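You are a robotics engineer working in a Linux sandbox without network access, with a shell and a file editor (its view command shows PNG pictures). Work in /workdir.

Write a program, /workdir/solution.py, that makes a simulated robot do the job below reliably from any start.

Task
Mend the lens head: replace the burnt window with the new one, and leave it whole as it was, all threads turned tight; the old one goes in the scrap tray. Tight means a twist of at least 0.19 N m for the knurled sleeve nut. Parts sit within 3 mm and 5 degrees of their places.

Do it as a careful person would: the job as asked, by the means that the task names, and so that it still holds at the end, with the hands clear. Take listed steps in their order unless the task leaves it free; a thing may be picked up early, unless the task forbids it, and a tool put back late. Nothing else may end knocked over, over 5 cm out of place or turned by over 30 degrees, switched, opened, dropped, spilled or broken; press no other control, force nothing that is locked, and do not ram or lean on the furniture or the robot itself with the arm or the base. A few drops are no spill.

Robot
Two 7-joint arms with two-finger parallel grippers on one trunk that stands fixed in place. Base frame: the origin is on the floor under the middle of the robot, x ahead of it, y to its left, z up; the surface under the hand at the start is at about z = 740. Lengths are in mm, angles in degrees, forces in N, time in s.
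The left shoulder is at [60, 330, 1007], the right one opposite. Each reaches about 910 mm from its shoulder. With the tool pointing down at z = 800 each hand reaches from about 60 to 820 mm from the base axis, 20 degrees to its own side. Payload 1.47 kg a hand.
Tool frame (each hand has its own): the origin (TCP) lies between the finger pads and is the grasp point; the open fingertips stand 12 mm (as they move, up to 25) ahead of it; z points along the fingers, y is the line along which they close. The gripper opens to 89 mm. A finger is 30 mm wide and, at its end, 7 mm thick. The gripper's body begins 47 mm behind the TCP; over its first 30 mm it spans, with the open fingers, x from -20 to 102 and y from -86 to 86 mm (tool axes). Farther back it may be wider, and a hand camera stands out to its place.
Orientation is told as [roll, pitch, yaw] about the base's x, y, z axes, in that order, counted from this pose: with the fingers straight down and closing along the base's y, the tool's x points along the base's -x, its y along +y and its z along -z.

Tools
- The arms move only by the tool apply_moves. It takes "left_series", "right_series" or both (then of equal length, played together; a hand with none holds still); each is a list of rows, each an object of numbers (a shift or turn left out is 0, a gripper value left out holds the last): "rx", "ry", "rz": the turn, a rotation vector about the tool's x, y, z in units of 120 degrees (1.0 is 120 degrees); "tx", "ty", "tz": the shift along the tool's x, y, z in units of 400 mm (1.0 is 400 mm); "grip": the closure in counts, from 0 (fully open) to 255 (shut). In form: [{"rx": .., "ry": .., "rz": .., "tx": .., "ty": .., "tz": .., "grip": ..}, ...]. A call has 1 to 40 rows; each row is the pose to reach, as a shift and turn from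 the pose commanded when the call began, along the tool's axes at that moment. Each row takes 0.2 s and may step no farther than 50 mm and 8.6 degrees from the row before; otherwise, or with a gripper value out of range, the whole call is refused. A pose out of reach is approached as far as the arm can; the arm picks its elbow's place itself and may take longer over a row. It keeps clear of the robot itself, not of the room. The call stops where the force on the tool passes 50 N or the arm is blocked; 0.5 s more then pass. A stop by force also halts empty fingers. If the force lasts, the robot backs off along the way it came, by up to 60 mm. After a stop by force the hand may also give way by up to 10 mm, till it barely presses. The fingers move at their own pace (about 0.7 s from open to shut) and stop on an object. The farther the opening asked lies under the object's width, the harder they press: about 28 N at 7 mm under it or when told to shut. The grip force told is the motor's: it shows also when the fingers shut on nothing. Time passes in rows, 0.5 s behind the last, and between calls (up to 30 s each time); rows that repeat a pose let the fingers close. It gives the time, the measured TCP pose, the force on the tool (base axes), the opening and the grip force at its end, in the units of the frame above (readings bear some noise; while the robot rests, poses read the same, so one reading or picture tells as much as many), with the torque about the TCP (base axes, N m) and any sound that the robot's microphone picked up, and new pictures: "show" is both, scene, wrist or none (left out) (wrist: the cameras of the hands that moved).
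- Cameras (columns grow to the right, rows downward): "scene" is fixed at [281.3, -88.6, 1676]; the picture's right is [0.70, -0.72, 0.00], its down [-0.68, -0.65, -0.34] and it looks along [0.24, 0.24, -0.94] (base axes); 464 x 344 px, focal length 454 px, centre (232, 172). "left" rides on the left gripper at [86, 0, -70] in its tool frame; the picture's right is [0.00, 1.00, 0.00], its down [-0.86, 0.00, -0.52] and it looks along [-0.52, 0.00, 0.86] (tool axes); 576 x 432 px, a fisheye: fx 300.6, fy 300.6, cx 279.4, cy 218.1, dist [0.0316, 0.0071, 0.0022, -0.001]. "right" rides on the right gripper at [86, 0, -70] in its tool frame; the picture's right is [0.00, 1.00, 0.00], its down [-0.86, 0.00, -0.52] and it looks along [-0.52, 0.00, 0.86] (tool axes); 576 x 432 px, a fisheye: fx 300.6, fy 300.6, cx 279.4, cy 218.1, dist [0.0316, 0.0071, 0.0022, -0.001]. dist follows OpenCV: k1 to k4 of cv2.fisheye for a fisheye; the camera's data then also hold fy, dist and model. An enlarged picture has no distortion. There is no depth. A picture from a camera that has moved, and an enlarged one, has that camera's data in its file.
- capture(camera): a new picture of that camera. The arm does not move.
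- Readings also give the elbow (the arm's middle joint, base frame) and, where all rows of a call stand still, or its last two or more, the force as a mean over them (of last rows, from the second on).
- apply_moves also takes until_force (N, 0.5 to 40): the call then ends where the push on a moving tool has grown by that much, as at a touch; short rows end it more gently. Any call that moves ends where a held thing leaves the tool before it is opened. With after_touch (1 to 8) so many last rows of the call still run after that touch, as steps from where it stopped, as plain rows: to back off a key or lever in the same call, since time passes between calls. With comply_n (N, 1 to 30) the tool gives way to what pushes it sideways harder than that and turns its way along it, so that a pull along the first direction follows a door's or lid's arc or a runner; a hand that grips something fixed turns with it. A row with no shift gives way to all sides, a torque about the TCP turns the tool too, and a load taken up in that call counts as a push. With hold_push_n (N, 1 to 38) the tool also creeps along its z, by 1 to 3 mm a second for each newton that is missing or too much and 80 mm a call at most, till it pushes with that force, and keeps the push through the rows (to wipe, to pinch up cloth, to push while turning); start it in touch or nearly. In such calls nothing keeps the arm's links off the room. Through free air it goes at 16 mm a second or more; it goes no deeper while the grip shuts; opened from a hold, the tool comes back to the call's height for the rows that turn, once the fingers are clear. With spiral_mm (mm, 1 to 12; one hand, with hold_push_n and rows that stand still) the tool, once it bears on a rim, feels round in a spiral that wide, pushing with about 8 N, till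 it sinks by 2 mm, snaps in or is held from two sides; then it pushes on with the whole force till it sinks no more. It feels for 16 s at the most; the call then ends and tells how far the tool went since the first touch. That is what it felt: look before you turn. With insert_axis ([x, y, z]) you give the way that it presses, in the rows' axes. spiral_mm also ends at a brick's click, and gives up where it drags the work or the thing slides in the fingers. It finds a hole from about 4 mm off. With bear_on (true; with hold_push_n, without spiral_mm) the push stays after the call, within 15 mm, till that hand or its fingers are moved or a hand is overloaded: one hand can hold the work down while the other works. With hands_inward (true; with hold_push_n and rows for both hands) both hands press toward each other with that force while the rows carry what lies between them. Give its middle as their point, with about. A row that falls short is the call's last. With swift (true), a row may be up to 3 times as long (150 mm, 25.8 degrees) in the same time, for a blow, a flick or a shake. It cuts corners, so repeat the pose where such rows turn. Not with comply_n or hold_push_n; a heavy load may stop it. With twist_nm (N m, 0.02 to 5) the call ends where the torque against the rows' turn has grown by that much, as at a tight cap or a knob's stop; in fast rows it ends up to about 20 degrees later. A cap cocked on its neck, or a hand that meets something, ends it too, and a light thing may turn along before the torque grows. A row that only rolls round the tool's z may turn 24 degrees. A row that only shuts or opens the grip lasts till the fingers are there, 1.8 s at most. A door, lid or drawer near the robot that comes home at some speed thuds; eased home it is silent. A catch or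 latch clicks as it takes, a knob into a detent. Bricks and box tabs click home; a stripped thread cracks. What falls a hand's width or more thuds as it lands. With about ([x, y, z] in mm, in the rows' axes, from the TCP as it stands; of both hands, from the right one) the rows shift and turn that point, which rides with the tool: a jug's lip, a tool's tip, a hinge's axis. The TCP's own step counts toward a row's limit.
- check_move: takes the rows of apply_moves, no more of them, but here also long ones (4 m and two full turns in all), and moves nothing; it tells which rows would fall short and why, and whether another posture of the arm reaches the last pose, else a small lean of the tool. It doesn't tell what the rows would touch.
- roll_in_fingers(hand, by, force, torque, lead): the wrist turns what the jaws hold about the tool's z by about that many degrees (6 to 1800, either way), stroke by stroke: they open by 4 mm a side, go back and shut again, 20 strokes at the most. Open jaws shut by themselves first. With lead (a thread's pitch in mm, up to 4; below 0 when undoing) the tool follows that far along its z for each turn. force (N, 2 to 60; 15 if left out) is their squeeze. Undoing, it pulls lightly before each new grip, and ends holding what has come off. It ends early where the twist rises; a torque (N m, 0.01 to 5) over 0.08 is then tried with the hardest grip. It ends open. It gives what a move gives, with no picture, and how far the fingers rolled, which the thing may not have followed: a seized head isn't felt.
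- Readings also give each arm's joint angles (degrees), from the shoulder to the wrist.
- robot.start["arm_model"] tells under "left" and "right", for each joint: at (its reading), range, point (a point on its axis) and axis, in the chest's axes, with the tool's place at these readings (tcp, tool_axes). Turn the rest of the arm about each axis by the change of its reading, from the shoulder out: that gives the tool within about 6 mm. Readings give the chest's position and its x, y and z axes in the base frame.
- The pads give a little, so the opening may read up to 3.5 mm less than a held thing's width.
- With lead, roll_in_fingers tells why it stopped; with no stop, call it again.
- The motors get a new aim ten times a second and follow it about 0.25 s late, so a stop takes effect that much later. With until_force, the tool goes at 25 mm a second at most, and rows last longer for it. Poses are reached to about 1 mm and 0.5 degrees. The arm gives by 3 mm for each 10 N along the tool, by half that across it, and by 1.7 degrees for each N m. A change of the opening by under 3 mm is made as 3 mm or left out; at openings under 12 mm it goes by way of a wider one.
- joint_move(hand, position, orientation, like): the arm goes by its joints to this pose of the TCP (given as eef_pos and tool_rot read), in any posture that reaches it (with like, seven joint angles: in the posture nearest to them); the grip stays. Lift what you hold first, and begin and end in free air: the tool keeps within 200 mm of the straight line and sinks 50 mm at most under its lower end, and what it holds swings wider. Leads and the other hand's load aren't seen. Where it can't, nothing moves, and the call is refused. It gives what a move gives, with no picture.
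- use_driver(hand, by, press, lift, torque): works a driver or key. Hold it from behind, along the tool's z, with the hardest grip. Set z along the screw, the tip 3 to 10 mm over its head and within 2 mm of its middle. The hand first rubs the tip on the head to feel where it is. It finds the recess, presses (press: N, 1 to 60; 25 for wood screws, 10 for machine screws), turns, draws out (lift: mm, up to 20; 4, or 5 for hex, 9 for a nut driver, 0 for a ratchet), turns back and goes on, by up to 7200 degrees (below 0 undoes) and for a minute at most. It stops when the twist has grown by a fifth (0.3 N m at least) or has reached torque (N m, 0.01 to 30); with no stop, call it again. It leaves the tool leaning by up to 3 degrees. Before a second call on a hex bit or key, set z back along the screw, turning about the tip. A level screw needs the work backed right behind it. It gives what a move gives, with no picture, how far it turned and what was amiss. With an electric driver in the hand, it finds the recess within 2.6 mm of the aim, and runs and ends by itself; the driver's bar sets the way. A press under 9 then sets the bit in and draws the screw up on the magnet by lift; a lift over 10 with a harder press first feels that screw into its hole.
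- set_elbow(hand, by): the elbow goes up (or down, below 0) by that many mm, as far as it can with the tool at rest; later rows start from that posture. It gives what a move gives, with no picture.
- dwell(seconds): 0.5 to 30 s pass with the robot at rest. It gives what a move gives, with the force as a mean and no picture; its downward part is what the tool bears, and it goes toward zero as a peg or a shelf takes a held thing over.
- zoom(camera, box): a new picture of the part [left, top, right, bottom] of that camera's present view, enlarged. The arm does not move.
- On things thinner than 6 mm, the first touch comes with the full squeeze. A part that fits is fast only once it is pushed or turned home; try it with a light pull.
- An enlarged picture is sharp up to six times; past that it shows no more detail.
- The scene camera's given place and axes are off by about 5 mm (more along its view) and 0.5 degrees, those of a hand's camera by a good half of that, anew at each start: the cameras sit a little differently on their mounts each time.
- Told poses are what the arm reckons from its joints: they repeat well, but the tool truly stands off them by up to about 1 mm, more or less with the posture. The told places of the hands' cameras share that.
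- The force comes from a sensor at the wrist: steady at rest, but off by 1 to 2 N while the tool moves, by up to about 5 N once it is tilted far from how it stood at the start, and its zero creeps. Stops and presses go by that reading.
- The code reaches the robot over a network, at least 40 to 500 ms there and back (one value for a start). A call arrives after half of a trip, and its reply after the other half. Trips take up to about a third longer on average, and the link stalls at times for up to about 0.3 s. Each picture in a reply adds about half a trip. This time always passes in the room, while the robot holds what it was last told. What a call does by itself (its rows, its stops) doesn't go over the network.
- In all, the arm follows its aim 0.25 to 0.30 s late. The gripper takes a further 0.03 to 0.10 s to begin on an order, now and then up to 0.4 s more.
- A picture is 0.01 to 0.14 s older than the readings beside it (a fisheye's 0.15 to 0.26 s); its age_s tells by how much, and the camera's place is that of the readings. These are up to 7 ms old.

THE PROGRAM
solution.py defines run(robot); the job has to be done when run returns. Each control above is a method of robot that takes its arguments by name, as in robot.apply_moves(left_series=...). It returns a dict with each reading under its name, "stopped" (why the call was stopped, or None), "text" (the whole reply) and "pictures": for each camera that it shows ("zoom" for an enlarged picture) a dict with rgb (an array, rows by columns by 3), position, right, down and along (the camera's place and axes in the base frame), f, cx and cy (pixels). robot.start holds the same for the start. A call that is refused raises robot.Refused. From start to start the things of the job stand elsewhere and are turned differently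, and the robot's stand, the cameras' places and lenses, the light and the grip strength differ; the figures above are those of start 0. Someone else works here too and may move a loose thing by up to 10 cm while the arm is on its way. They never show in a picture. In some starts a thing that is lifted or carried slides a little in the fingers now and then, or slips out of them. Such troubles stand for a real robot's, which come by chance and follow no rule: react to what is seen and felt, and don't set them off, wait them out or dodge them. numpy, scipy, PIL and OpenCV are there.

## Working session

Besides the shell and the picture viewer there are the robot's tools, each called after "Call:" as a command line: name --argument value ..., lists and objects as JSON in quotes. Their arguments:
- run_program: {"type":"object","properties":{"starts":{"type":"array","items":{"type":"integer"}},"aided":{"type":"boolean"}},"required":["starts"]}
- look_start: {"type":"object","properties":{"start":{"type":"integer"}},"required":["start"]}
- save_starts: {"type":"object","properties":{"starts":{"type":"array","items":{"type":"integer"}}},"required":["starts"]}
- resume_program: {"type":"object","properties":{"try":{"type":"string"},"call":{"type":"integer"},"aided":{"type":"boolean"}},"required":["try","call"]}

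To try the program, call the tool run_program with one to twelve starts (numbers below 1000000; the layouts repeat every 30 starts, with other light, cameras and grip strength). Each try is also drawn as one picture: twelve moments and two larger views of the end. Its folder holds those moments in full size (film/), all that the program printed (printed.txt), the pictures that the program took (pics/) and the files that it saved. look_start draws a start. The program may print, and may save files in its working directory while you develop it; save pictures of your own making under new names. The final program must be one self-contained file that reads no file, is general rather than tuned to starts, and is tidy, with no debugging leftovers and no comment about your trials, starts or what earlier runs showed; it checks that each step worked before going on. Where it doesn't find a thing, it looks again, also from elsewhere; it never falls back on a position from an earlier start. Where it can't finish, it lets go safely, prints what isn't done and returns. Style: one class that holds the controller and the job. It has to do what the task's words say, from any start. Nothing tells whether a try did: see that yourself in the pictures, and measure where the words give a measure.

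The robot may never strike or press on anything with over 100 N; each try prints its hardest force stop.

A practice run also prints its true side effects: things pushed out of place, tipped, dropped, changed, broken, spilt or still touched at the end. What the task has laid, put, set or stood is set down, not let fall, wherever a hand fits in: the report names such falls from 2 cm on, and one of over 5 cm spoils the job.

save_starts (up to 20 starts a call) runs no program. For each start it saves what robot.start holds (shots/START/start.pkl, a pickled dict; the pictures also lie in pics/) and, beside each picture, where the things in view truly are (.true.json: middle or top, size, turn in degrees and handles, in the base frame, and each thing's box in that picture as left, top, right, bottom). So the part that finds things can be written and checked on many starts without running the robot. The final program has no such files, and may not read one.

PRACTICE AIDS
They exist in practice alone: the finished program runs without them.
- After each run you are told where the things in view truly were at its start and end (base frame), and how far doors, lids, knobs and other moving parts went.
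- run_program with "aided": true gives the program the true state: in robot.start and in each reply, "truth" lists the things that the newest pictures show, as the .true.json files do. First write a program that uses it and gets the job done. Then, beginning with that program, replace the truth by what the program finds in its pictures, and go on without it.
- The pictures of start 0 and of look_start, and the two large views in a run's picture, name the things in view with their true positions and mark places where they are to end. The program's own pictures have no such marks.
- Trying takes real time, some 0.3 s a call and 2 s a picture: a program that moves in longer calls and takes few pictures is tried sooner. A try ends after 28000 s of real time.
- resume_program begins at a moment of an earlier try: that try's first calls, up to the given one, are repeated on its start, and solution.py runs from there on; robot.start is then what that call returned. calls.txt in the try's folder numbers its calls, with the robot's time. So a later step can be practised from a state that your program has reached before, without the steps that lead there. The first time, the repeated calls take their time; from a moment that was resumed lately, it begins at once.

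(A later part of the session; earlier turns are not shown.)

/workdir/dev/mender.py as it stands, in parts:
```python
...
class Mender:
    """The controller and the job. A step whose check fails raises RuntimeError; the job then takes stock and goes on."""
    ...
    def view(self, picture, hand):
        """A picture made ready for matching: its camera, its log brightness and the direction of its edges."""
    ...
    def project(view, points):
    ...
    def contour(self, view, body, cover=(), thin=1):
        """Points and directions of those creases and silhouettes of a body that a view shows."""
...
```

```bash
cd /workdir && cut -c1-230 runs/012_start7/log.txt | sed -n '331,470p'
```

```text
      #225 395.9 r 2  [408.4, -24.1, 836.9] [0.0, 0.4, -25.0] F [-0.5, 0.5, 0.2] Tz -0.01 gap 55.3 J7 -106.1 el 1283  
      #226 397.4 r 2  [407.8, -23.3, 838.3] [-0.2, -0.1, -25.0] F [0.1, 0.3, 0.3] Tz 0.0 gap 55.3 J7 -105.4 el 1285  
    < line_up  = (grasp(yaw -25 pitch 0->0 end False open 57 cost 4), <ring+nozzle [408.  -23.7 751.7] tilt 0.4 hd -87 m 0.88 err [ 0.  -0.8 -0.3] truetilt 0>) cpu 0.4
    > close_in (right, <ring+nozzle [408.  -23.7 751.7] tilt 0.4 hd -87 m 0.88 err [ 0.  -0.8 -0.3] truetilt 0>, grasp(yaw -25 pitch 0->0 end False open 57 cost 4))
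      #227 401.1 r 13  [408.2, -23.8, 778.0] [-0.2, -0.1, -25.0] F [-0.2, 0.7, 0.0] Tz 0.0 gap 55.3 J7 -99.2 el 1265  
      #228 402.5 r 2  [408.2, -23.4, 779.6] [-0.2, -0.1, -25.0] F [-0.2, 0.3, 0.3] Tz -0.01 gap 55.3 J7 -99.3 el 1265  
      #229 403.9 r 2  [408.2, -23.7, 778.0] [-0.2, -0.1, -25.0] F [0.2, 0.1, 0.2] Tz 0.0 gap 55.3 J7 -99.2 el 1264  
      #230 405.4 r 2  [408.1, -23.8, 779.5] [-0.2, -0.1, -25.0] F [0.2, 0.3, 0.1] Tz 0.0 gap 55.3 J7 -99.4 el 1265  
      #231 407.7 r 1 g255 [408.2, -23.8, 779.5] [-0.2, -0.1, -25.0] F [-0.2, 0.3, 0.0] Tz 0.0 gap 40.9 J7 -99.3 el 1265  
    > draw_off (right, <ring+nozzle [408.  -23.7 751.7] tilt 0.4 hd -87 m 0.88 err [ 1.  -0.8 -0.3] truetilt 0>)
      #232 409.7 r 4  [407.7, -23.5, 787.0] [-0.2, -0.1, -25.0] F [-0.2, 0.1, -0.9] Tz -0.01 gap 40.9 J7 -100.1 el 1269  ring [407 -23 768] t0; nozzle [407 -23 789] t0
    < draw_off  = True cpu 0.0
  < pick  = grasp(yaw -25 pitch 0->0 end False open 57 cost 4) cpu 0.4
  > lower_onto_head (right)
    #233 411.9 r 6  [407.8, -24.1, 888.3] [-0.1, -0.2, -25.1] F [-0.1, 0.2, -1.1] Tz -0.01 gap 40.9 J7 -109.9 el 1294  ring [407 -24 870] t0; nozzle [407 -24 891] t0
    #234 414.6 r 8  [517.4, -121.5, 887.9] [-0.1, -0.2, -25.1] F [-0.2, 0.4, -0.6] Tz -0.01 gap 40.9 J7 -124.0 el 1282  ring [ 516 -121  869] t0; nozzle [ 516 -121  890] t0
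    #235 416.1 r 2  [517.6, -121.7, 883.0] [0.1, 0.3, -25.1] F [-0.3, 0.2, -1.0] Tz 0.0 gap 40.9 J7 -124.3 el 1281  ring [ 516 -121  865] t0; nozzle [ 516 -121  886] t0
    > check_load (right)
      recognise view69 <ring+nozzle [ 516.8 -122.7  855.6] tilt 0.9 hd -70 m 0.83 err [ 0.8 -1.8 -0.4] truetilt 0> colour True
    load [ 0.2 -1.3 27.4] [-0.4 -0.6]
    recognise view70 <body+neck+new [ 517.7 -121.3  752.1] tilt 0.2 hd -129 m 0.81 err [ 0.7 -1.3  0.1] truetilt 0> colour True
    #238 419.3 r 2  [519.0, -120.2, 875.2] [-0.1, -0.2, -25.1] F [-0.7, 0.1, -1.1] Tz 0.0 gap 40.9 J7 -123.1 el 1279  ring [ 518 -120  857] t0; nozzle [ 518 -120  878] t0
    #239 420.7 r 2  [518.4, -119.6, 875.5] [0.1, 0.3, -24.6] F [-0.2, -0.3, -0.7] Tz 0.0 gap 40.9 J7 -124.1 el 1279  
    #240 422.2 r 2  [518.7, -120.8, 875.3] [-0.1, -0.2, -25.1] F [-0.5, 0.4, -0.9] Tz -0.01 gap 40.9 J7 -123.2 el 1279  
    #241 424.6 r 7  [518.8, -120.0, 865.5] [-0.1, -0.2, -25.1] F [-0.2, 0.5, 0.4] Tz 0.0 gap 40.9 J7 -122.6 el 1277 ['stopped in row 7 (right hand): the force on the tool changed by as much as was asked; the '] ring [ 518 -120  84
  < lower_onto_head  = True cpu 0.4
  > let_go (right)
    #242 426.1 r 1 g94 [518.8, -120.0, 865.5] [-0.1, -0.2, -25.1] F [-0.5, 0.5, 0.3] Tz 0.0 gap 56.0 J7 -122.6 el 1277  
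    #243 428.5 r 6  [519.0, -119.9, 928.2] [-0.1, -0.2, -25.1] F [-0.4, 0.1, 0.3] Tz 0.0 gap 56.0 J7 -125.5 el 1288  
  > inspect (right)
    #244 430.0 r 2  [517.4, -120.9, 945.9] [-0.1, -0.2, -25.1] F [0.0, 0.4, 0.5] Tz -0.01 gap 56.0 J7 -126.3 el 1289  
    recognise view71 <body [ 517.7 -121.   751.7] tilt 0.0 hd -97 m 0.95 err [ 0.7 -1.  -0.3] truetilt 0> colour True
    recognise view71 <nut [ 514.7 -122.9  800.4] tilt 12.8 hd 127 m 0.56 err [109.3   6.6  48.4] truetilt 0> colour False
    recognise view71 <nozzle [ 518.3 -120.7  849.6] tilt 0.5 hd -79 m 0.85 err [ 0.3 -0.9 -0.4] truetilt 0> colour True
  stack ('body', 'neck', 'new', 'ring', 'nozzle') askew None head [ 517.6 -121.   751.8] loose (<nut [ 402.5 -125.6  752.2] tilt 0.4 hd -95 m 0.77 err [ 0.5 -0.8  0.2] truetilt 0>, <burnt [527.4 124.  755.8] tilt 0.2 hd -112 m 0.9
> fit_on (nut)
    < reaches (right, [ 402.5 -125.8  790.3], R(yaw -25 pitch 0.0)) = True cpu 0.0
  < plan_grasp (right, <nut [ 402.5 -125.6  752.2] tilt 0.4 hd -95 m 0.77 err [ 0.5 -0.8  0.2] truetilt 0>) = grasp(yaw -25 pitch 0->0 end False open 70 cost 4) cpu 0.0
  > pick (right, <nut [ 402.5 -125.6  752.2] tilt 0.4 hd -95 m 0.77 err [ 0.5 -0.8  0.2] truetilt 0>)
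    > line_up (right, <nut [ 402.5 -125.6  752.2] tilt 0.4 hd -95 m 0.77 err [ 0.5 -0.8  0.2] truetilt 0>)
        < reaches (right, [ 402.5 -125.8  790.3], R(yaw -25 pitch 0.0)) = True cpu 0.0
      < plan_grasp (right, <nut [ 402.5 -125.6  752.2] tilt 0.4 hd -95 m 0.77 err [ 0.5 -0.8  0.2] truetilt 0>) = grasp(yaw -25 pitch 0->0 end False open 70 cost 4) cpu 0.0
      #248 434.7 r 4  [402.4, -126.5, 930.5] [0.1, 0.2, -25.1] F [0.3, 0.3, 0.2] Tz -0.01 gap 56.0 J7 -131.2 el 1301  
      #249 436.3 r 3  [402.4, -125.5, 851.5] [-0.1, 0.1, -24.5] F [-0.2, 0.1, 0.5] Tz 0.0 gap 56.0 J7 -126.9 el 1302  
      #250 437.9 r 1 g54 [402.5, -125.6, 851.6] [-0.1, 0.1, -24.6] F [-0.4, 0.2, 0.5] Tz 0.0 gap 70.0 J7 -126.9 el 1302  
      recognise view72 <nut [ 402.2 -125.8  751.8] tilt 0.4 hd -91 m 0.74 err [ 0.2 -1.  -0.2] truetilt 0> colour True
      #252 440.2 r 2  [402.5, -125.6, 851.6] [-0.1, 0.1, -25.0] F [-0.3, 0.0, 0.6] Tz 0.0 gap 70.0 J7 -126.4 el 1302  
      recognise view73 <nut [ 402.4 -125.7  751.9] tilt 0.4 hd -93 m 0.74 err [ 0.4 -0.9 -0.1] truetilt 0> colour True
      #254 442.6 r 2  [402.6, -127.0, 850.6] [-0.1, 0.1, -25.1] F [0.0, -0.2, 0.4] Tz -0.01 gap 70.0 J7 -126.5 el 1302  
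      #255 444.0 r 2  [402.5, -125.8, 851.5] [0.4, -0.1, -25.0] F [0.1, 0.0, 0.4] Tz 0.0 gap 70.0 J7 -126.8 el 1302  
    < line_up  = (grasp(yaw -25 pitch 0->0 end False open 70 cost 4), <nut [ 402.4 -125.7  751.9] tilt 0.4 hd -93 m 0.74 err [ 0.4 -0.9 -0.1] truetilt 0>) cpu 0.4
    > close_in (right, <nut [ 402.4 -125.7  751.9] tilt 0.4 hd -93 m 0.74 err [ 0.4 -0.9 -0.1] truetilt 0>, grasp(yaw -25 pitch 0->0 end False open 70 cost 4))
      #256 447.9 r 14  [402.5, -125.8, 790.4] [0.4, -0.1, -25.1] F [0.0, 0.3, 0.4] Tz 0.0 gap 70.0 J7 -118.9 el 1293  
      #257 449.3 r 2  [402.5, -125.9, 790.5] [0.4, -0.1, -25.1] F [0.0, 0.1, 0.4] Tz 0.0 gap 70.0 J7 -118.9 el 1293  
      #258 450.7 r 2  [402.5, -125.9, 789.5] [0.4, -0.1, -25.1] F [-0.2, 0.0, 0.7] Tz 0.0 gap 70.0 J7 -118.8 el 1292  
      #259 452.2 r 2  [402.6, -125.9, 789.6] [0.4, -0.1, -25.1] F [0.1, -0.2, 0.7] Tz 0.0 gap 70.0 J7 -118.8 el 1292  
      #260 454.3 r 1 g255 [402.6, -125.7, 789.8] [0.3, -0.2, -24.9] F [0.1, -0.2, 0.2] Tz -0.01 gap 52.4 J7 -118.9 el 1292  
    > draw_off (right, <nut [ 402.4 -125.7  751.9] tilt 0.4 hd -93 m 0.74 err [ 0.4 -0.9 -0.1] truetilt 0>)
      #261 456.2 r 4  [401.9, -125.7, 798.1] [0.4, -0.2, -24.8] F [-0.3, 0.0, -1.0] Tz -0.01 gap 52.4 J7 -120.4 el 1294  nut [ 401 -125  786] t0
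    < draw_off  = True cpu 0.0
  < pick  = grasp(yaw -25 pitch 0->0 end False open 70 cost 4) cpu 0.4
  > lower_onto_head (right)
    #262 458.9 r 8  [401.8, -125.7, 938.1] [0.3, -0.1, -24.8] F [0.4, 0.3, -1.1] Tz -0.01 gap 52.4 J7 -132.0 el 1301  nut [ 401 -125  926] t0
    #263 461.3 r 7  [518.6, -120.6, 935.8] [0.0, -0.4, -24.8] F [0.0, 0.2, -1.3] Tz 0.0 gap 52.4 J7 -126.1 el 1288  nut [ 518 -121  923] t0
    > check_load (right)
      recognise view74 <nut [ 518.1 -122.4  897.9] tilt 0.1 hd -172 m 0.71 err [ 0.  -1.4 -0.1] truetilt 0> colour True
    load [ 0.  -1.8 37.9] [-0.3 -0.1]
    recognise view75 <body+neck+new+ring+nozzle [ 517.1 -121.1  751.8] tilt 0.5 hd 4 m 0.86 err [ 0.4 -1.1 -0.2] truetilt 0> colour True
    #266 464.8 r 2  [517.3, -119.0, 927.7] [-0.2, 0.2, -25.3] F [-0.2, 0.0, -0.7] Tz 0.0 gap 52.4 J7 -125.2 el 1287  nut [ 516 -119  915] t1
    #267 466.3 r 2  [517.8, -120.2, 927.3] [0.2, 0.1, -24.8] F [-0.2, 0.4, -0.8] Tz 0.0 gap 52.4 J7 -126.1 el 1288  
    #268 467.8 r 2  [517.1, -119.3, 927.7] [0.2, 0.1, -24.8] F [-0.2, 0.2, -1.0] Tz -0.01 gap 52.4 J7 -126.0 el 1288  
    #269 474.8 r 31  [517.9, -119.9, 859.9] [0.2, 0.0, -24.9] F [-0.1, -2.1, -1.2] Tz 0.03 gap 52.0 J7 -122.8 el 1276 ['stopped in row 30 (right hand): the force on the tool changed by as much as was asked; the'] nut [ 517 -120  8
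  < lower_onto_head  = True cpu 0.5
  > let_go (right)
    #270 476.4 r 1 g62 [518.0, -118.8, 860.5] [0.2, 0.0, -24.8] F [0.0, 0.0, 0.2] Tz 0.0 gap 67.7 J7 -122.7 el 1276  nut [ 517 -120  846] t0
    #271 478.7 r 6  [517.5, -119.4, 926.4] [0.2, 0.0, -24.8] F [0.4, 0.3, 0.0] Tz 0.0 gap 67.7 J7 -126.0 el 1287  
  > inspect (right)
    #272 480.2 r 2  [517.6, -120.1, 946.5] [-0.4, -0.3, -25.3] F [0.4, 0.2, 0.2] Tz -0.01 gap 67.7 J7 -125.6 el 1289  
    recognise view76 <body [ 517.7 -120.8  751.8] tilt 0.0 hd -81 m 0.89 err [ 0.7 -0.8 -0.2] truetilt 0> colour True
    recognise view76 <nut [ 517.5 -120.7  820.7] tilt 0.6 hd -90 m 0.91 err [ 0.5 -1.  -0.3] truetilt 0> colour True
  stack ('body', 'neck', 'new', 'ring', 'nozzle', 'nut') askew None head [ 517.7 -120.8  751.8] loose (<burnt [527.4 124.  755.8] tilt 0.2 hd -112 m 0.90 err [ 0.4 -0.  -0.2] truetilt 0>) plate 90
> screw_tight ()
  > line_up (right, <nut [ 517.5 -120.7  820.7] tilt 0.6 hd -90 m 0.91 err [ 0.5 -1.  -0.3] truetilt 0>)
      < reaches (right, [ 517.5 -121.   858.8], R(yaw -25 pitch 0.0)) = True cpu 0.0
    < plan_grasp (right, <nut [ 517.5 -120.7  820.7] tilt 0.6 hd -90 m 0.91 err [ 0.5 -1.  -0.3] truetilt 0>) = grasp(yaw -25 pitch 0->0 end False open 70 cost 4) cpu 0.0
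    #275 483.7 r 2  [517.5, -121.2, 931.3] [0.0, 0.1, -24.8] F [-0.1, 0.3, 0.6] Tz 0.0 gap 67.7 J7 -126.4 el 1288  
    #276 485.5 r 1 g54 [517.5, -121.2, 931.3] [0.0, 0.1, -24.8] F [-0.1, 0.3, 0.3] Tz 0.0 gap 70.7 J7 -126.4 el 1288  
    recognise view77 <nut [ 517.4 -120.6  821.1] tilt 0.5 hd -88 m 0.85 err [ 0.4 -0.8  0.1] truetilt 0> colour True
    #278 487.9 r 2  [517.6, -121.1, 930.1] [0.0, 0.1, -25.3] F [0.2, 0.1, 0.4] Tz 0.0 gap 70.7 J7 -125.8 el 1288  
    recognise view78 <nut [ 517.3 -120.9  821. ] tilt 0.5 hd -86 m 0.85 err [ 0.3 -1.1 -0. ] truetilt 0> colour True
    #280 490.3 r 2  [517.4, -121.0, 931.2] [0.0, 0.1, -24.8] F [0.3, 0.1, 0.1] Tz 0.0 gap 70.7 J7 -126.4 el 1288  
    #281 491.8 r 2  [517.3, -121.0, 929.9] [0.0, 0.1, -24.8] F [-0.1, 0.0, 0.2] Tz 0.0 gap 70.7 J7 -126.3 el 1288  
    #282 493.4 r 2  [517.3, -121.1, 931.1] [0.0, 0.1, -25.3] F [0.0, -0.1, 0.3] Tz 0.0 gap 70.7 J7 -125.9 el 1288  
  < line_up  = (grasp(yaw -25 pitch 0->0 end False open 70 cost 4), <nut [ 517.3 -120.9  821. ] tilt 0.5 hd -86 m 0.85 err [ 0.3 -1.1 -0. ] truetilt 0>) cpu 0.4
  #283 494.9 r 2  [517.1, -121.2, 931.1] [-0.1, -0.2, -0.9] F [0.1, 0.0, 0.3] Tz -0.01 gap 70.7 J7 -149.8 el 1289  
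  > close_in (right, <nut [ 517.3 -120.9  821. ] tilt 0.5 hd -86 m 0.85 err [ 0.3 -1.1 -0. ] truetilt 0>, grasp(yaw -25 pitch 0->0 end False open 70 cost 4))
    #284 499.1 r 16  [517.1, -120.8, 858.3] [-0.1, -0.2, -1.1] F [-0.1, 0.2, 0.5] Tz 0.0 gap 70.7 J7 -145.8 el 1276  
    #285 500.6 r 2  [518.0, -121.6, 859.9] [-0.1, -0.2, -1.1] F [-0.3, 0.3, 0.5] Tz 0.0 gap 70.7 J7 -146.0 el 1276  
    #286 502.0 r 2  [516.9, -120.8, 858.6] [-0.1, -0.2, -0.6] F [-0.3, 0.3, 0.5] Tz 0.0 gap 70.7 J7 -146.3 el 1276  
    #287 503.4 r 2  [517.1, -120.8, 858.9] [-0.1, -0.2, -1.2] F [-0.4, 0.6, 0.3] Tz -0.01 gap 70.7 J7 -145.8 el 1276  
    #288 505.9 r 1 g255 [517.6, -120.2, 859.3] [0.2, -0.2, -1.0] F [-1.4, 2.5, 0.6] Tz -0.01 gap 53.3 J7 -146.2 el 1276  
  #289 509.6 r 13  [517.3, -119.5, 858.0] [-0.1, -0.3, 58.8] F [-0.7, 3.0, 1.0] Tz 0.02 gap 53.3 J7 144.9 el 1279  
  #290 511.0 r 1 g68 [517.3, -121.1, 857.0] [-0.1, -0.3, 58.7] F [-0.2, 0.3, -0.1] Tz 0.0 gap 64.8 J7 144.8 el 1279  
  #291 514.7 r 13  [517.4, -120.4, 857.1] [0.3, -0.3, -6.0] F [0.2, 0.0, 0.5] Tz 0.0 gap 64.8 J7 -141.5 el 1275  
  #292 516.7 r 1 g255 [517.6, -120.1, 857.5] [0.3, -0.2, -6.1] F [0.6, 3.0, 0.1] Tz -0.03 gap 53.6 J7 -141.4 el 1276  
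  #293 520.3 r 13  [517.4, -119.5, 856.2] [0.0, -0.3, 53.8] F [-0.2, 3.8, 0.1] Tz 0.02 gap 53.6 J7 149.5 el 1278  nut [ 517 -120  844] t0
  #294 521.8 r 1 g68 [517.3, -121.2, 856.2] [0.0, -0.4, 53.5] F [0.0, -0.2, 0.1] Tz -0.01 gap 65.2 J7 149.5 el 1279  
  #295 525.5 r 13  [517.6, -120.9, 856.0] [0.1, -0.4, -6.7] F [0.0, 0.1, 0.0] Tz -0.01 gap 65.2 J7 -140.7 el 1275  
  #296 527.5 r 1 g255 [517.7, -120.2, 856.7] [0.2, -0.4, -6.7] F [2.2, 1.9, 0.2] Tz -0.01 gap 53.6 J7 -140.7 el 1275  
  #297 532.0 r 13  [517.5, -119.3, 855.1] [0.0, -0.4, 52.9] F [-0.1, 2.4, 0.2] Tz 0.04 gap 53.6 J7 150.2 el 1278  
  #298 533.4 r 1 g68 [517.4, -121.2, 855.1] [0.0, -0.4, 53.4] F [-0.4, 0.0, 0.3] Tz -0.01 gap 65.2 J7 149.5 el 1277  
  #299 537.1 r 13  [517.0, -121.6, 854.5] [0.0, -0.2, -7.1] F [-0.1, 0.2, 0.0] Tz 0.0 gap 65.2 J7 -140.3 el 1275  
  #300 539.3 r 1 g255 [518.2, -120.0, 855.3] [0.2, -0.3, -7.4] F [2.0, 1.4, 0.1] Tz -0.01 gap 53.6 J7 -140.0 el 1275  
  #301 543.0 r 13  [517.6, -119.3, 853.8] [0.0, -0.2, 52.4] F [-0.2, 3.9, 0.1] Tz 0.03 gap 53.6 J7 150.7 el 1278  nut [ 517 -120  842] t0
  #302 544.5 r 1 g68 [518.2, -121.5, 853.7] [-0.1, -0.2, 52.6] F [0.2, 0.1, 0.3] Tz 0.0 gap 65.2 J7 150.2 el 1278  
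  #303 548.3 r 13  [517.1, -121.0, 853.7] [0.2, -0.2, -7.0] F [-0.1, 0.2, 0.4] Tz -0.01 gap 65.2 J7 -140.6 el 1274  
  #304 550.3 r 1 g255 [517.6, -120.3, 853.8] [0.3, -0.2, -7.2] F [2.0, 2.4, 0.3] Tz -0.02 gap 53.6 J7 -140.3 el 1274  
  #305 557.6 r 30  [517.5, -119.6, 852.7] [0.0, 0.0, 70.6] F [-1.3, 0.0, 0.6] Tz -0.21 gap 53.3 J7 133.0 el 1276 ['stopped in row 30 (right hand): the torque grew by the amount asked; the commanded pose is'] nut [ 517 -121  840] t
  #306 558.8 r 1  [517.6, -119.5, 852.7] [0.0, 0.0, 67.6] F [0.3, -0.7, 0.0] Tz 0.31 gap 53.3 J7 136.0 el 1276  
  > let_go (right)
    #307 560.3 r 1 g58 [517.6, -119.6, 852.7] [0.0, 0.0, 67.0] F [0.2, -0.1, 0.0] Tz 0.0 gap 68.8 J7 136.5 el 1276  
    #308 562.4 r 5  [517.2, -119.1, 912.5] [0.0, 0.0, 67.0] F [-0.2, 0.3, 0.2] Tz -0.01 gap 68.8 J7 137.0 el 1287  
  > inspect (right)
    #309 563.9 r 2  [517.7, -119.3, 930.0] [0.0, 0.0, 67.0] F [-0.2, 0.0, 0.7] Tz 0.0 gap 68.8 J7 137.0 el 1289  
    #310 567.3 r 12  [517.5, -119.1, 929.7] [0.3, 0.0, -24.8] F [0.1, 0.2, 0.0] Tz 0.0 gap 68.8 J7 -128.8 el 1288  
    #311 568.8 r 2  [517.4, -121.6, 947.1] [-0.2, 0.2, -25.1] F [0.3, 0.3, 0.0] Tz 0.0 gap 68.8 J7 -128.8 el 1291  
    recognise view79 <body [ 518.3 -121.5  750.9] tilt 0.0 hd -124 m 0.96 err [ 1.3 -0.5 -1.1] truetilt 0> colour True
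    recognise view79 <nut [ 517.7 -121.1  814.8] tilt 0.5 hd -86 m 0.89 err [ 0.7 -0.3 -0.2] truetilt 0> colour True
  stack ('body', 'neck', 'new', 'ring', 'nozzle', 'nut') askew None head [ 518.1 -121.3  751.8] loose (<burnt [527.4 124.  755.8] tilt 0.2 hd -112 m 0.90 err [ 0.4 -0.  -0.2] truetilt 0>) plate 90
> finish ()
  > empty_hand ()
    #313 571.5 r 2  [518.1, -121.0, 951.4] [-0.2, 0.2, -25.1] F [-0.1, 0.1, 0.3] Tz -0.01 gap 68.8 J7 -128.8 el 1291  
  > retire (right)
    #314 574.6 r 10  [329.0, -380.0, 1062.1] [0.1, -0.2, -49.9] F [0.1, 0.1, 0.3] Tz -0.01 gap 68.8 J7 -136.5 el 1262  
  PRINT The lens head is mended.
END 574.6 cpu 37.366176301 {'new window': ([518.0, -120.0, 834.0], 0, 142.0), 'copper nozzle': ([517.0, -120.0, 868.0], 0, -93.0), 'knurled sleeve nut': ([517.0, -121.0, 840.0], 0, -92.0), 'scrap tray': ([527.0, 125.0, 766.0], 0, 
```

```bash
cd /workdir && grep -n "PRINT" runs/012_start1/log.txt | head -4; n=$(grep -n "scrap tray is not where" runs/012_start1/log.txt | head -1 | cut -d: -f1); cut -c1-230 runs/012_start1/log.txt | sed -n "$((n-12)),$((n+75))p"
```

```text
44:PRINT Taking stock again: the lens head is not where it was
275:PRINT Taking stock again: the scrap tray is not where it was
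371:PRINT Taking stock again: the left hand finds no way to take the burnt window
443:PRINT Taking stock again: the left hand finds no way to take the burnt window
      #194 227.4 l 4  [466.1, 31.1, 860.4] [-0.1, 0.0, 34.6] F [0.1, -0.2, -0.3] Tz -0.01 gap 40.8 J7 -126.2 el 1263  burnt [467  31 842] t0
    < draw_off  = True cpu 0.0
  < pick  = grasp(yaw 35 pitch 0->0 end False open 57 cost 5) cpu 0.9
  #195 228.4 l 2  [466.3, 30.6, 874.4] [-0.1, 0.0, 34.6] F [0.2, -0.1, -0.6] Tz -0.01 gap 40.8 J7 -124.8 el 1269  burnt [467  31 856] t0
  #196 231.7 l 14  [466.5, 31.5, 875.0] [0.0, 0.1, 0.1] F [0.1, -0.2, -0.4] Tz -0.01 gap 40.8 J7 173.3 el 1115  
  #197 234.7 l 12  [474.3, 271.9, 874.3] [0.1, -0.3, 0.2] F [0.0, 0.0, -0.4] Tz -0.01 gap 40.8 J7 142.3 el 1144  burnt [475 272 856] t0
  #198 235.7 l 2  [476.2, 272.8, 857.9] [-0.1, 0.2, -0.3] F [0.0, -0.1, -0.3] Tz -0.01 gap 40.8 J7 141.3 el 1142  burnt [477 273 840] t0
  < map_tray (view80) = True cpu 0.2
  tray namespace(floor=array([477. , 276. , 755.6]), yaw=np.float64(90.0)) [477.0, 275.0, 766.0]
  #200 236.9 l 2  [476.9, 275.5, 857.9] [-0.1, 0.2, 0.2] F [-0.1, -0.2, -0.4] Tz 0.0 gap 40.8 J7 141.4 el 1142  burnt [478 275 840] t0
  < map_tray (view81) = False cpu 0.1
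  tray namespace(floor=array([477. , 276. , 755.6]), yaw=np.float64(90.0)) [477.0, 275.0, 766.0]
PRINT Taking stock again: the scrap tray is not where it was
> empty_hand ()
    < reaches (left, [ 456.2 -102.3  779.2], R(yaw 25 pitch 0.0)) = True cpu 0.0
  < free_place (left, 0) = ([ 456.  -102.   751.6], R(yaw 25 pitch 0.0)) cpu 0.0
  > set_down (left, [ 456.  -102.   751.6], R(yaw 25 pitch 0.0))
    #203 238.4 l 2  [477.2, 276.0, 875.3] [-0.1, 0.1, 0.2] F [-0.1, -0.1, -0.5] Tz -0.01 gap 40.8 J7 141.7 el 1142  burnt [478 276 857] t0
    #204 242.0 l 15  [477.3, 275.5, 874.4] [0.2, -0.1, 25.0] F [-0.2, -0.1, -0.8] Tz -0.01 gap 40.8 J7 -152.4 el 1299  
    #205 246.3 l 19  [455.8, -101.6, 876.3] [-0.3, 0.2, 24.8] F [-0.1, 0.0, -0.4] Tz 0.0 gap 40.4 J7 -75.7 el 1156  burnt [ 456 -102  858] t0
    #206 247.7 l 4  [455.8, -103.2, 829.4] [0.0, -0.1, 25.1] F [0.1, 0.0, -0.2] Tz 0.0 gap 40.4 J7 -72.3 el 1123  burnt [ 456 -103  810] t0
    #207 249.6 l 7  [455.8, -101.2, 800.7] [0.0, 0.0, 25.2] F [0.0, 0.0, -0.4] Tz 0.0 gap 40.4 J7 -71.2 el 1108  burnt [ 456 -101  782] t0
    #208 252.8 l 25  [456.6, -101.9, 780.6] [0.0, -0.1, 25.2] F [0.1, -0.1, 0.3] Tz 0.0 gap 40.4 J7 -70.3 el 1093 ['stopped in row 13 (left hand): the force on the tool changed by as much as was asked; the '] burnt [ 457 -102  761
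    > let_go (left)
      #209 253.8 l 1 g95 [456.5, -101.9, 780.5] [0.0, -0.1, 25.2] F [-0.1, -0.1, 0.1] Tz -0.01 gap 55.6 J7 -70.3 el 1093  
      #210 255.1 l 4  [456.0, -102.0, 813.4] [0.0, -0.1, 25.2] F [-0.1, -0.2, -0.1] Tz 0.0 gap 55.6 J7 -71.0 el 1106  
> take_stock ()
  > inspect (right)
    > retire (left)
      #211 256.3 l 3  [457.0, -102.5, 874.8] [0.0, -0.1, 25.2] F [-0.2, 0.1, -0.2] Tz -0.01 gap 55.6 J7 -72.8 el 1131  
      #212 259.6 l 14  [329.6, 379.4, 1062.5] [0.3, -0.2, 49.8] F [-0.2, 0.0, -0.3] Tz 0.0 gap 55.6 J7 -79.4 el 1096  
    #213 262.7 r 12  [466.8, 30.9, 946.2] [0.1, 0.0, -25.0] F [0.1, 0.2, -0.3] Tz 0.0 gap 56.0 J7 -111.9 el 1276  
    recognise view82 <body [467.6  29.5 751.8] tilt 0.0 hd 42 m 0.96 err [ 0.6 -0.5 -0.2] truetilt 0> colour True
    recognise view82 <nut [467.1  30.6 800.8] tilt 12.7 hd 148 m 0.52 err [108.3   9.6  48.8] truetilt 0> colour False
    recognise view82 <nozzle [459.5  35.3 834.1] tilt 10.1 hd -14 m 0.46 err [98.6 99.5 70.1] truetilt 0> colour False
    recognise view82 <ring [467.   29.8 813.6] tilt 1.0 hd -8 m 0.76 err [103.1  94.8  61.6] truetilt 0> colour False
    recognise view82 <burnt [466.5  30.1 813.8] tilt 1.2 hd -11 m 0.84 err [  9.7 132.1  61.8] truetilt 0> colour False
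    recognise view82 <new [466.5  30.1 813.8] tilt 1.2 hd -11 m 0.84 err [-15.3 266.1  61.8] truetilt 0> colour False
    recognise view82 <neck [467.6  29.6 809.3] tilt 0.3 hd 95 m 0.84> colour True
  stack ('body', 'neck') askew None head [467.6  29.5 751.6] loose (<new [667.9 139.1 771.4] tilt 84.4 hd 108 m 0.64 err [183.  384.1  19.4] truetilt 0>, <nut [354.5  24.  752.2] tilt 0.2 hd 44 m 0.75 err [0.6 0.  0.2] truetilt 0>
  > survey ((nut, nozzle, ring, new, burnt))
    #215 266.3 r 5  [457.8, 29.0, 1022.4] [0.1, -0.1, -0.1] F [0.2, -0.1, -0.4] Tz 0.0 gap 56.0 J7 -136.3 el 1284  
    < map_tray (view83) = True cpu 0.2
    tray namespace(floor=array([475.5, 273. , 755.6]), yaw=np.float64(90.0)) [477.0, 275.0, 766.0]
    > spot (right, view83, nut, <nut [354.5  24.  752.2] tilt 0.2 hd 44 m 0.75 err [0.6 0.  0.2] truetilt 0>)
      recognise view84 <nut [354.9  22.8 753.1] tilt 0.7 hd 142 m 0.95 err [ 0.6 -1.   1.1] truetilt 0> colour True
    > spot (right, view83, nozzle, <ring+nozzle [365.5 -65.7 751.6] tilt 0.4 hd -9 m 0.89 err [ 1.6 -0.7 -0.4] truetilt 0>)
      recognise view85 <ring+nozzle [364.9 -66.4 751.8] tilt 0.2 hd 60 m 0.90 err [ 0.9 -1.4 -0.2] truetilt 0> colour True
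    > spot (right, view83, new, <new [667.9 139.1 771.4] tilt 84.4 hd 108 m 0.64 err [183.  384.1  19.4] truetilt 0>)
      recognise view86 <new [669.6 143.8 787.4] tilt 84.4 hd 108 m 0.00> colour True
      < likely_places (view83, new) = ([678.  258.  751.6], [678.   -3.  751.6], [435.   84.  751.6], [ 477.  -252.   751.6], [585.  495.  751.6]) cpu 0.3
      > identify (view87, new, [678.  258.  751.6], 751.6)
        recognise view87 <new [624.2 217.1 777.3] tilt 63.4 hd 9 m 0.45 err [150.6 454.4  25.3] truetilt 0> colour True
      > identify (view88, new, [678.   -3.  751.6], 751.6)
        recognise view88 <new [622.3  -7.1 841.2] tilt 93.0 hd 89 m 0.67 err [140.5 238.4  89.2] truetilt 0> colour True
      < identify  = <new [622.3  -7.1 841.2] tilt 93.0 hd 89 m 0.67 err [140.5 238.4  89.2] truetilt 0> cpu 0.9
      > identify (view89, new, [435.   84.  751.6], 751.6)
        recognise view89 <new [412.6  68.  789.8] tilt 88.9 hd -0 m 0.39 err [-59.9 304.   37.8] truetilt 0> colour True
      > identify (view90, new, [ 477.  -252.   751.6], 751.6)
        recognise view90 <new [ 483.3 -236.2  752.5] tilt 0.3 hd 80 m 0.89 err [ 1.3 -0.2  0.5] truetilt 0> colour True
      < identify  = <new [ 483.3 -236.2  752.5] tilt 0.3 hd 80 m 0.89 err [ 1.3 -0.2  0.5] truetilt 0> cpu 0.9
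    > spot (right, view83, burnt, <burnt [ 456.4 -101.6  753.1] tilt 0.1 hd 20 m 0.00>)
      recognise view91 <burnt [ 457.5 -102.3  752.3] tilt 0.2 hd 122 m 0.93 err [ 0.5 -0.2  0.3] truetilt 0> colour True
stack ('body', 'neck') askew None head [467.6  29.5 751.6] loose (<nut [354.9  22.8 753.1] tilt 0.7 hd 142 m 0.95 err [ 0.6 -1.   1.1] truetilt 0>, <ring+nozzle [364.9 -66.4 751.8] tilt 0.2 hd 60 m 0.90 err [ 0.9 -1.4 -0.2] trueti
> scrap ()
  > pick (left, <burnt [ 457.5 -102.3  752.3] tilt 0.2 hd 122 m 0.93 err [ 0.5 -0.2  0.3] truetilt 0>)
    > line_up (left, <burnt [ 457.5 -102.3  752.3] tilt 0.2 hd 122 m 0.93 err [ 0.5 -0.2  0.3] truetilt 0>)
        < reaches (left, [ 457.5 -102.3  779.5], R(yaw 25 pitch 0.0)) = False cpu 0.0
        < reaches (left, [ 457.5 -102.3  779.5], R(yaw 35 pitch 0.0)) = False cpu 0.0
        < reaches (left, [ 457.5 -102.3  779.5], R(yaw 15 pitch 0.0)) = False cpu 0.0
        < reaches (left, [ 457.5 -102.3  779.5], R(yaw 45 pitch 0.0)) = False cpu 0.0
        < reaches (left, [ 457.5 -102.3  779.5], R(yaw 5 pitch 0.0)) = False cpu 0.0
        < reaches (left, [ 457.5 -102.3  779.5], R(yaw 55 pitch 0.0)) = False cpu 0.0
        < reaches (left, [ 457.5 -102.3  779.5], R(yaw -5 pitch 0.0)) = False cpu 0.0
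        < reaches (left, [ 457.5 -102.3  779.5], R(yaw 65 pitch 0.0)) = False cpu 0.0
        < reaches (left, [ 457.5 -102.3  779.5], R(yaw -15 pitch 0.0)) = False cpu 0.0
        < reaches (left, [ 457.5 -102.3  779.5], R(yaw 75 pitch 0.0)) = False cpu 0.0
        < reaches (left, [ 457.5 -102.3  779.5], R(yaw -25 pitch 0.0)) = False cpu 0.0
        < reaches (left, [ 457.5 -102.3  779.5], R(yaw 85 pitch 0.0)) = False cpu 0.0
        < reaches (left, [ 457.5 -102.3  779.5], R(yaw 95 pitch 0.0)) = False cpu 0.0
        < reaches (left, [ 457.5 -102.3  779.5], R(yaw 105 pitch 0.0)) = False cpu 0.0
        < reaches (left, [ 457.5 -102.3  779.5], R(yaw 115 pitch 0.0)) = False cpu 0.0
        < reaches (left, [ 457.5 -102.3  779.5], R(yaw 125 pitch 0.0)) = False cpu 0.0
        < reaches (left, [ 457.5 -102.3  779.5], R(yaw 135 pitch 0.0)) = False cpu 0.0
        < reaches (left, [ 457.5 -102.3  779.5], R(yaw 145 pitch 0.0)) = False cpu 0.0
        < reaches (left, [ 457.5 -102.3  779.5], R(yaw -35 pitch 0.0)) = False cpu 0.0
        < reaches (left, [ 457.5 -102.3  779.5], R(yaw 155 pitch 0.0)) = False cpu 0.0
        < reaches (left, [ 457.5 -102.3  779.5], R(yaw 165 pitch 0.0)) = False cpu 0.0
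```

```bash
cd /workdir && cat dev/off.py dev/mont.py; grep -n "recognise\|likely" runs/012_start2/log.txt | cut -c1-200 | head -40
```

```text
import sys; sys.path.insert(0,'dev')
import pickle, glob, time, numpy as np, cv2
from vis import *
np.set_printoptions(precision=2, suppress=True, linewidth=200)
TN={'burnt':'burnt window','new':'new window','ring':'air ring','nozzle':'copper nozzle','nut':'knurled sleeve nut','body':'lens head'}
def load(m,f):
    p,st,tr=pickle.load(open(f,'rb')); h='left' if '_left' in f else 'right'
    pose=(np.array(st[h+'_eef_pos'],float),Rotation.from_euler('xyz',st[h+'_tool_rot'],degrees=True).as_matrix()@DOWNWARD)
    return m.view(p,h,pose,st[h+'_finger_gap']),tr
def tfoot(tr,part):
    if part=='neck': return tfoot(tr,'body')+[0,0,57.5]
    t=tr[TN[part]]; return np.array(t['centre'][:2]+[t['foot_top_z'][0]],float)
def draw(m,v,bodies,cover=()):
    im=(255*(v.picture['rgb']/255.)**0.7).astype(np.uint8)
    for b in bodies:
        P,T=m.contour(v,b,cover)
        for u,w in m.project(v,P): cv2.circle(im,(int(u*16),int(w*16)),14,(0,255,0),-1,cv2.LINE_AA,4)
    return im
def mont(ims,cols,out):
    h=max(i.shape[0] for i in ims); w=max(i.shape[1] for i in ims)
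    ims=[np.pad(i,((0,h-i.shape[0]),(0,w-i.shape[1]),(0,0))) for i in ims]; ims+=[ims[0]*0]*(-len(ims)%cols)
    cv2.imwrite(out,np.vstack([np.hstack(ims[i:i+cols]) for i in range(0,len(ims),cols)])[...,::-1])
CASES={'head_right':('body','neck','burnt','ring','nozzle','nut'),'nut_held':('nut',),'stack':('body','neck','burnt','ring','nozzle'),'pair_held':('ring','nozzle'),'burnt_left':('burnt',),'burnt_held':('burnt',),'trayed':('burnt',),'new_right':('new',),'new_held':('new',),'new_on':('new',),'air_right':('ring','nozzle'),'air_held':('ring','nozzle'),'air_on':('ring','nozzle'),'nut_right':('nut',)}
import sys
from PIL import Image, ImageDraw
out=sys.argv[1]; cols=int(sys.argv[2]); fs=sys.argv[3:]
ims=[Image.open(f).convert('RGB') for f in fs]
w=max(i.width for i in ims); h=max(i.height for i in ims)
W=Image.new('RGB',(w*cols,h*((len(ims)+cols-1)//cols)))
for k,(i,f) in enumerate(zip(ims,fs)):
    ImageDraw.Draw(i).text((3,3),f.split('/')[-1],fill=(255,0,255))
    W.paste(i,((k%cols)*w,(k//cols)*h))
W.save(out)
8:    < likely_places (view1, body) = ([ 537 -588  752], [ 552 -498  752], [ 612 -486  752], [ 552 -534  752], [447 -54 752]) cpu 0.3
9:    recognise view2 <body [ 538.9 -595.4  734.7] tilt 0.0 hd 33 m 0.12 err [  71.9 -525.4  -17.3] truetilt 0> colour True
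10:    recognise view3 <body [ 569.1 -488.9  732.1] tilt 0.0 hd 162 m 0.38 err [ 102.1 -418.9  -19.9] truetilt 0> colour True
11:    recognise view4 <body [ 570.5 -443.8  769.3] tilt 0.0 hd -16 m 0.19 err [ 103.5 -373.8   17.3] truetilt 0> colour True
12:    recognise view5 <body [ 544.4 -456.6  729.1] tilt 0.0 hd -141 m 0.17 err [  77.4 -386.6  -22.9] truetilt 0> colour False
13:    recognise view6 <body [458.2 -65.9 770.6] tilt 0.0 hd 0 m 0.00> colour True
15:    < likely_places (view7, body) = ([ 525 -588  752], [ 579 -504  752], [ 735 -486  752], [ 546 -492  752], [ 546 -558  752]) cpu 0.3
16:    recognise view8 <body [ 501.1 -500.1  774.2] tilt 0.0 hd -162 m 0.17 err [  34.1 -430.1   22.2] truetilt 0> colour False
17:    recognise view9 <body [ 587.8 -526.2  699.3] tilt 0.0 hd 24 m 0.78 err [ 120.8 -456.2  -52.7] truetilt 0> colour True
20:    recognise view10 <body+neck+burnt+ring+nozzle+nut [ 592.2 -514.2  704.9] tilt 0.0 hd 26 m 0.07 err [ 125.2 -444.2  -47.1] truetilt 0> colour False
31:    < likely_places (view11, body) = ([ 534 -600  752], [ 552 -498  752], [ 615 -486  752], [ 540 -564  752], [447 -54 752]) cpu 0.3
32:    recognise view12 <body [ 535.5 -594.3  735.7] tilt 0.0 hd -124 m 0.12 err [  68.5 -524.3  -16.3] truetilt 0> colour True
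33:    recognise view13 <body [ 568.2 -485.7  735.8] tilt 0.0 hd 15 m 0.44 err [ 101.2 -415.7  -16.2] truetilt 0> colour True
34:    recognise view14 <body [ 549.  -416.8  776.6] tilt 0.0 hd -103 m 0.02 err [  82.  -346.8   24.6] truetilt 0> colour True
35:    recognise view15 <body [ 497.6 -472.8  769.4] tilt 0.0 hd 13 m 0.15 err [  30.6 -402.8   17.4] truetilt 0> colour True
36:    recognise view16 <body [458.6 -65.8 768.8] tilt 0.0 hd 0 m 0.00> colour True
38:    < likely_places (view17, body) = ([ 525 -588  752], [ 576 -498  752], [ 555 -528  752], [441 -60 752], [ 540 -495  752]) cpu 0.3
39:    recognise view18 <body [ 506.5 -507.9  766. ] tilt 0.0 hd 0 m 0.00> colour True
40:    recognise view19 <body [ 557.6 -476.2  759.2] tilt 0.0 hd -127 m 0.34 err [  90.6 -406.2    7.2] truetilt 0> colour True
41:    recognise view20 <body [ 540.7 -469.4  775.9] tilt 0.0 hd 143 m 0.39 err [  73.7 -399.4   23.9] truetilt 0> colour True
42:    recognise view21 <body [462.5 -66.6 716.2] tilt 0.0 hd -26 m 0.76 err [ -4.5   3.4 -35.8] truetilt 0> colour False
43:    recognise view22 <body [ 509.8 -411.1  758.8] tilt 0.0 hd -149 m 0.04 err [  42.8 -341.1    6.8] truetilt 0> colour False
45:    < likely_places (view23, body) = ([ 693 -483  752], [ 657 -480  752], [ 552 -495  752], [444 -81 752], [ 612 -483  752]) cpu 0.3
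46:    recognise view24 <body [ 676.9 -483.   737.5] tilt 0.0 hd -163 m 0.31 err [ 209.9 -413.   -14.5] truetilt 0> colour True
47:    recognise view25 <body [ 664.8 -459.   734.9] tilt 0.0 hd -148 m 0.13 err [ 197.8 -389.   -17.1] truetilt 0> colour True
48:    recognise view26 <body [ 534.1 -379.7  757. ] tilt 0.0 hd 2 m 0.25 err [  67.1 -309.7    5. ] truetilt 0> colour True
49:    recognise view27 <body [459.6 -59.8 720.9] tilt 0.0 hd 101 m 0.66 err [ -7.4  10.2 -31.1] truetilt 0> colour False
50:    recognise view28 <body [ 563.8 -415.1  775.7] tilt 0.0 hd -3 m 0.31 err [  96.8 -345.1   23.7] truetilt 0> colour True
52:    < likely_places (view29, body) = ([ 735 -507  752], [ 753 -540  752], [ 702 -489  752], [ 555 -498  752], [ 657 -483  752]) cpu 0.3
53:    recognise view30 <body [ 680.5 -419.8  751.9] tilt 0.0 hd 21 m 0.25 err [ 213.5 -349.8   -0.1] truetilt 0> colour False
54:    recognise view31 <body [ 681.4 -420.6  750.9] tilt 0.0 hd 16 m 0.25 err [ 214.4 -350.6   -1.1] truetilt 0> colour False
55:    recognise view32 <body [ 674.  -472.7  750.9] tilt 0.0 hd -143 m 0.32 err [ 207.  -402.7   -1.1] truetilt 0> colour True
56:    recognise view33 <body [ 573.2 -495.9  734.2] tilt 0.0 hd -34 m 0.48 err [ 106.2 -425.9  -17.8] truetilt 0> colour True
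57:    recognise view34 <body [ 655.1 -430.1  764.9] tilt 0.0 hd 20 m 0.12 err [ 188.1 -360.1   12.9] truetilt 0> colour True
59:    < likely_places (view35, body) = ([ 534 -594  752], [ 540 -558  752], [450 -84 752], [456 -45 752], [513 -39 752]) cpu 0.3
60:    recognise view36 <body [ 508.3 -570.3  737. ] tilt 0.0 hd 35 m 0.10 err [  41.3 -500.3  -15. ] truetilt 0> colour False
61:    recognise view37 <body [ 507.  -481.1  744.1] tilt 0.0 hd 96 m 0.41 err [  40.  -411.1   -7.9] truetilt 0> colour False
62:    recognise view38 <body [447.4 -63.6 734.2] tilt 0.0 hd 168 m 0.59 err [-19.6   6.4 -17.8] truetilt 0> colour False
63:    recognise view39 <body [459.5 -67.4 712.8] tilt 0.0 hd -177 m 0.54 err [ -7.5   2.6 -39.2] truetilt 0> colour False
64:    recognise view40 <body [504.4 -28.  701.2] tilt 0.0 hd -86 m 0.65 err [ 37.4  42.  -50.8] truetilt 0> colour True
```

```bash
cd /workdir && cat > dev/o2.py <<'EOF'
"""offline helpers for dev/mender.py on saved views"""
import sys; sys.path.insert(0,'/workdir/dev')
import pickle, glob, time, numpy as np, cv2
from mender import *
np.set_printoptions(precision=1, suppress=True, linewidth=200)
TN={'burnt':'burnt window','new':'new window','ring':'air ring','nozzle':'copper nozzle','nut':'knurled sleeve nut','body':'lens head'}
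_start=pickle.load(open('/workdir/shots/1/start.pkl','rb'))
def fresh():
    return Mender(Record(start=_start))
def load(m,run,n):
    f=glob.glob('/workdir/runs/%s/v%03d.pkl'%(run,n))[0] if n is not None else run
    p,st,tr,hand,mount,head,bh=pickle.load(open(f,'rb'))
    m.readings.update(st); m.mount[hand]=mount; m.head=head; m.board_height=bh
    return m.view(p,hand),tr
def old(m,f):
    p,st,tr=pickle.load(open(f,'rb')); h='left' if '_left' in f else 'right'
    m.readings.update(st)
    return m.view(p,h),tr
def tfoot(tr,part):
    if part=='neck': return tfoot(tr,'body')+[0,0,57.5]
    t=tr[TN[part]]; return np.array(t['centre'][:2]+[t['foot_top_z'][0]],float)
def draw(m,v,bodies=(),cover=()):
    im=(255*(v.picture['rgb']/255.)**0.7).astype(np.uint8)
    for b in bodies:
        P,T=m.contour(v,b,cover)
        for u,w in m.project(v,P): cv2.circle(im,(int(u*16),int(w*16)),14,(0,255,0),-1,cv2.LINE_AA,4)
    return im
def mont(ims,cols,out,scale=1):
    h=max(i.shape[0] for i in ims); w=max(i.shape[1] for i in ims)
    ims=[np.pad(i,((0,h-i.shape[0]),(0,w-i.shape[1]),(0,0))) for i in ims]; ims+=[ims[0]*0]*(-len(ims)%cols)
    im=np.vstack([np.hstack(ims[i:i+cols]) for i in range(0,len(ims),cols)])[...,::-1]
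    cv2.imwrite(out,cv2.resize(im,None,fx=scale,fy=scale,interpolation=cv2.INTER_AREA))
EOF
cat > dev/show.py <<'EOF'
from o2 import *
m=fresh(); ims=[]
for a in sys.argv[3:]:
    run,ns=a.split(':')
    for n in ns.split(','):
        v,tr=load(m,run,int(n)); im=draw(m,v); cv2.putText(im,run+':'+n,(5,15),0,0.5,(255,0,255),1); ims.append(im)
mont(ims,int(sys.argv[1]),'/workdir/pics/show.png',float(sys.argv[2]))
EOF
cd dev && python show.py 3 0.9 012_start1:80,81,83 012_start2:1,7,17
```

```text
(no output)
```

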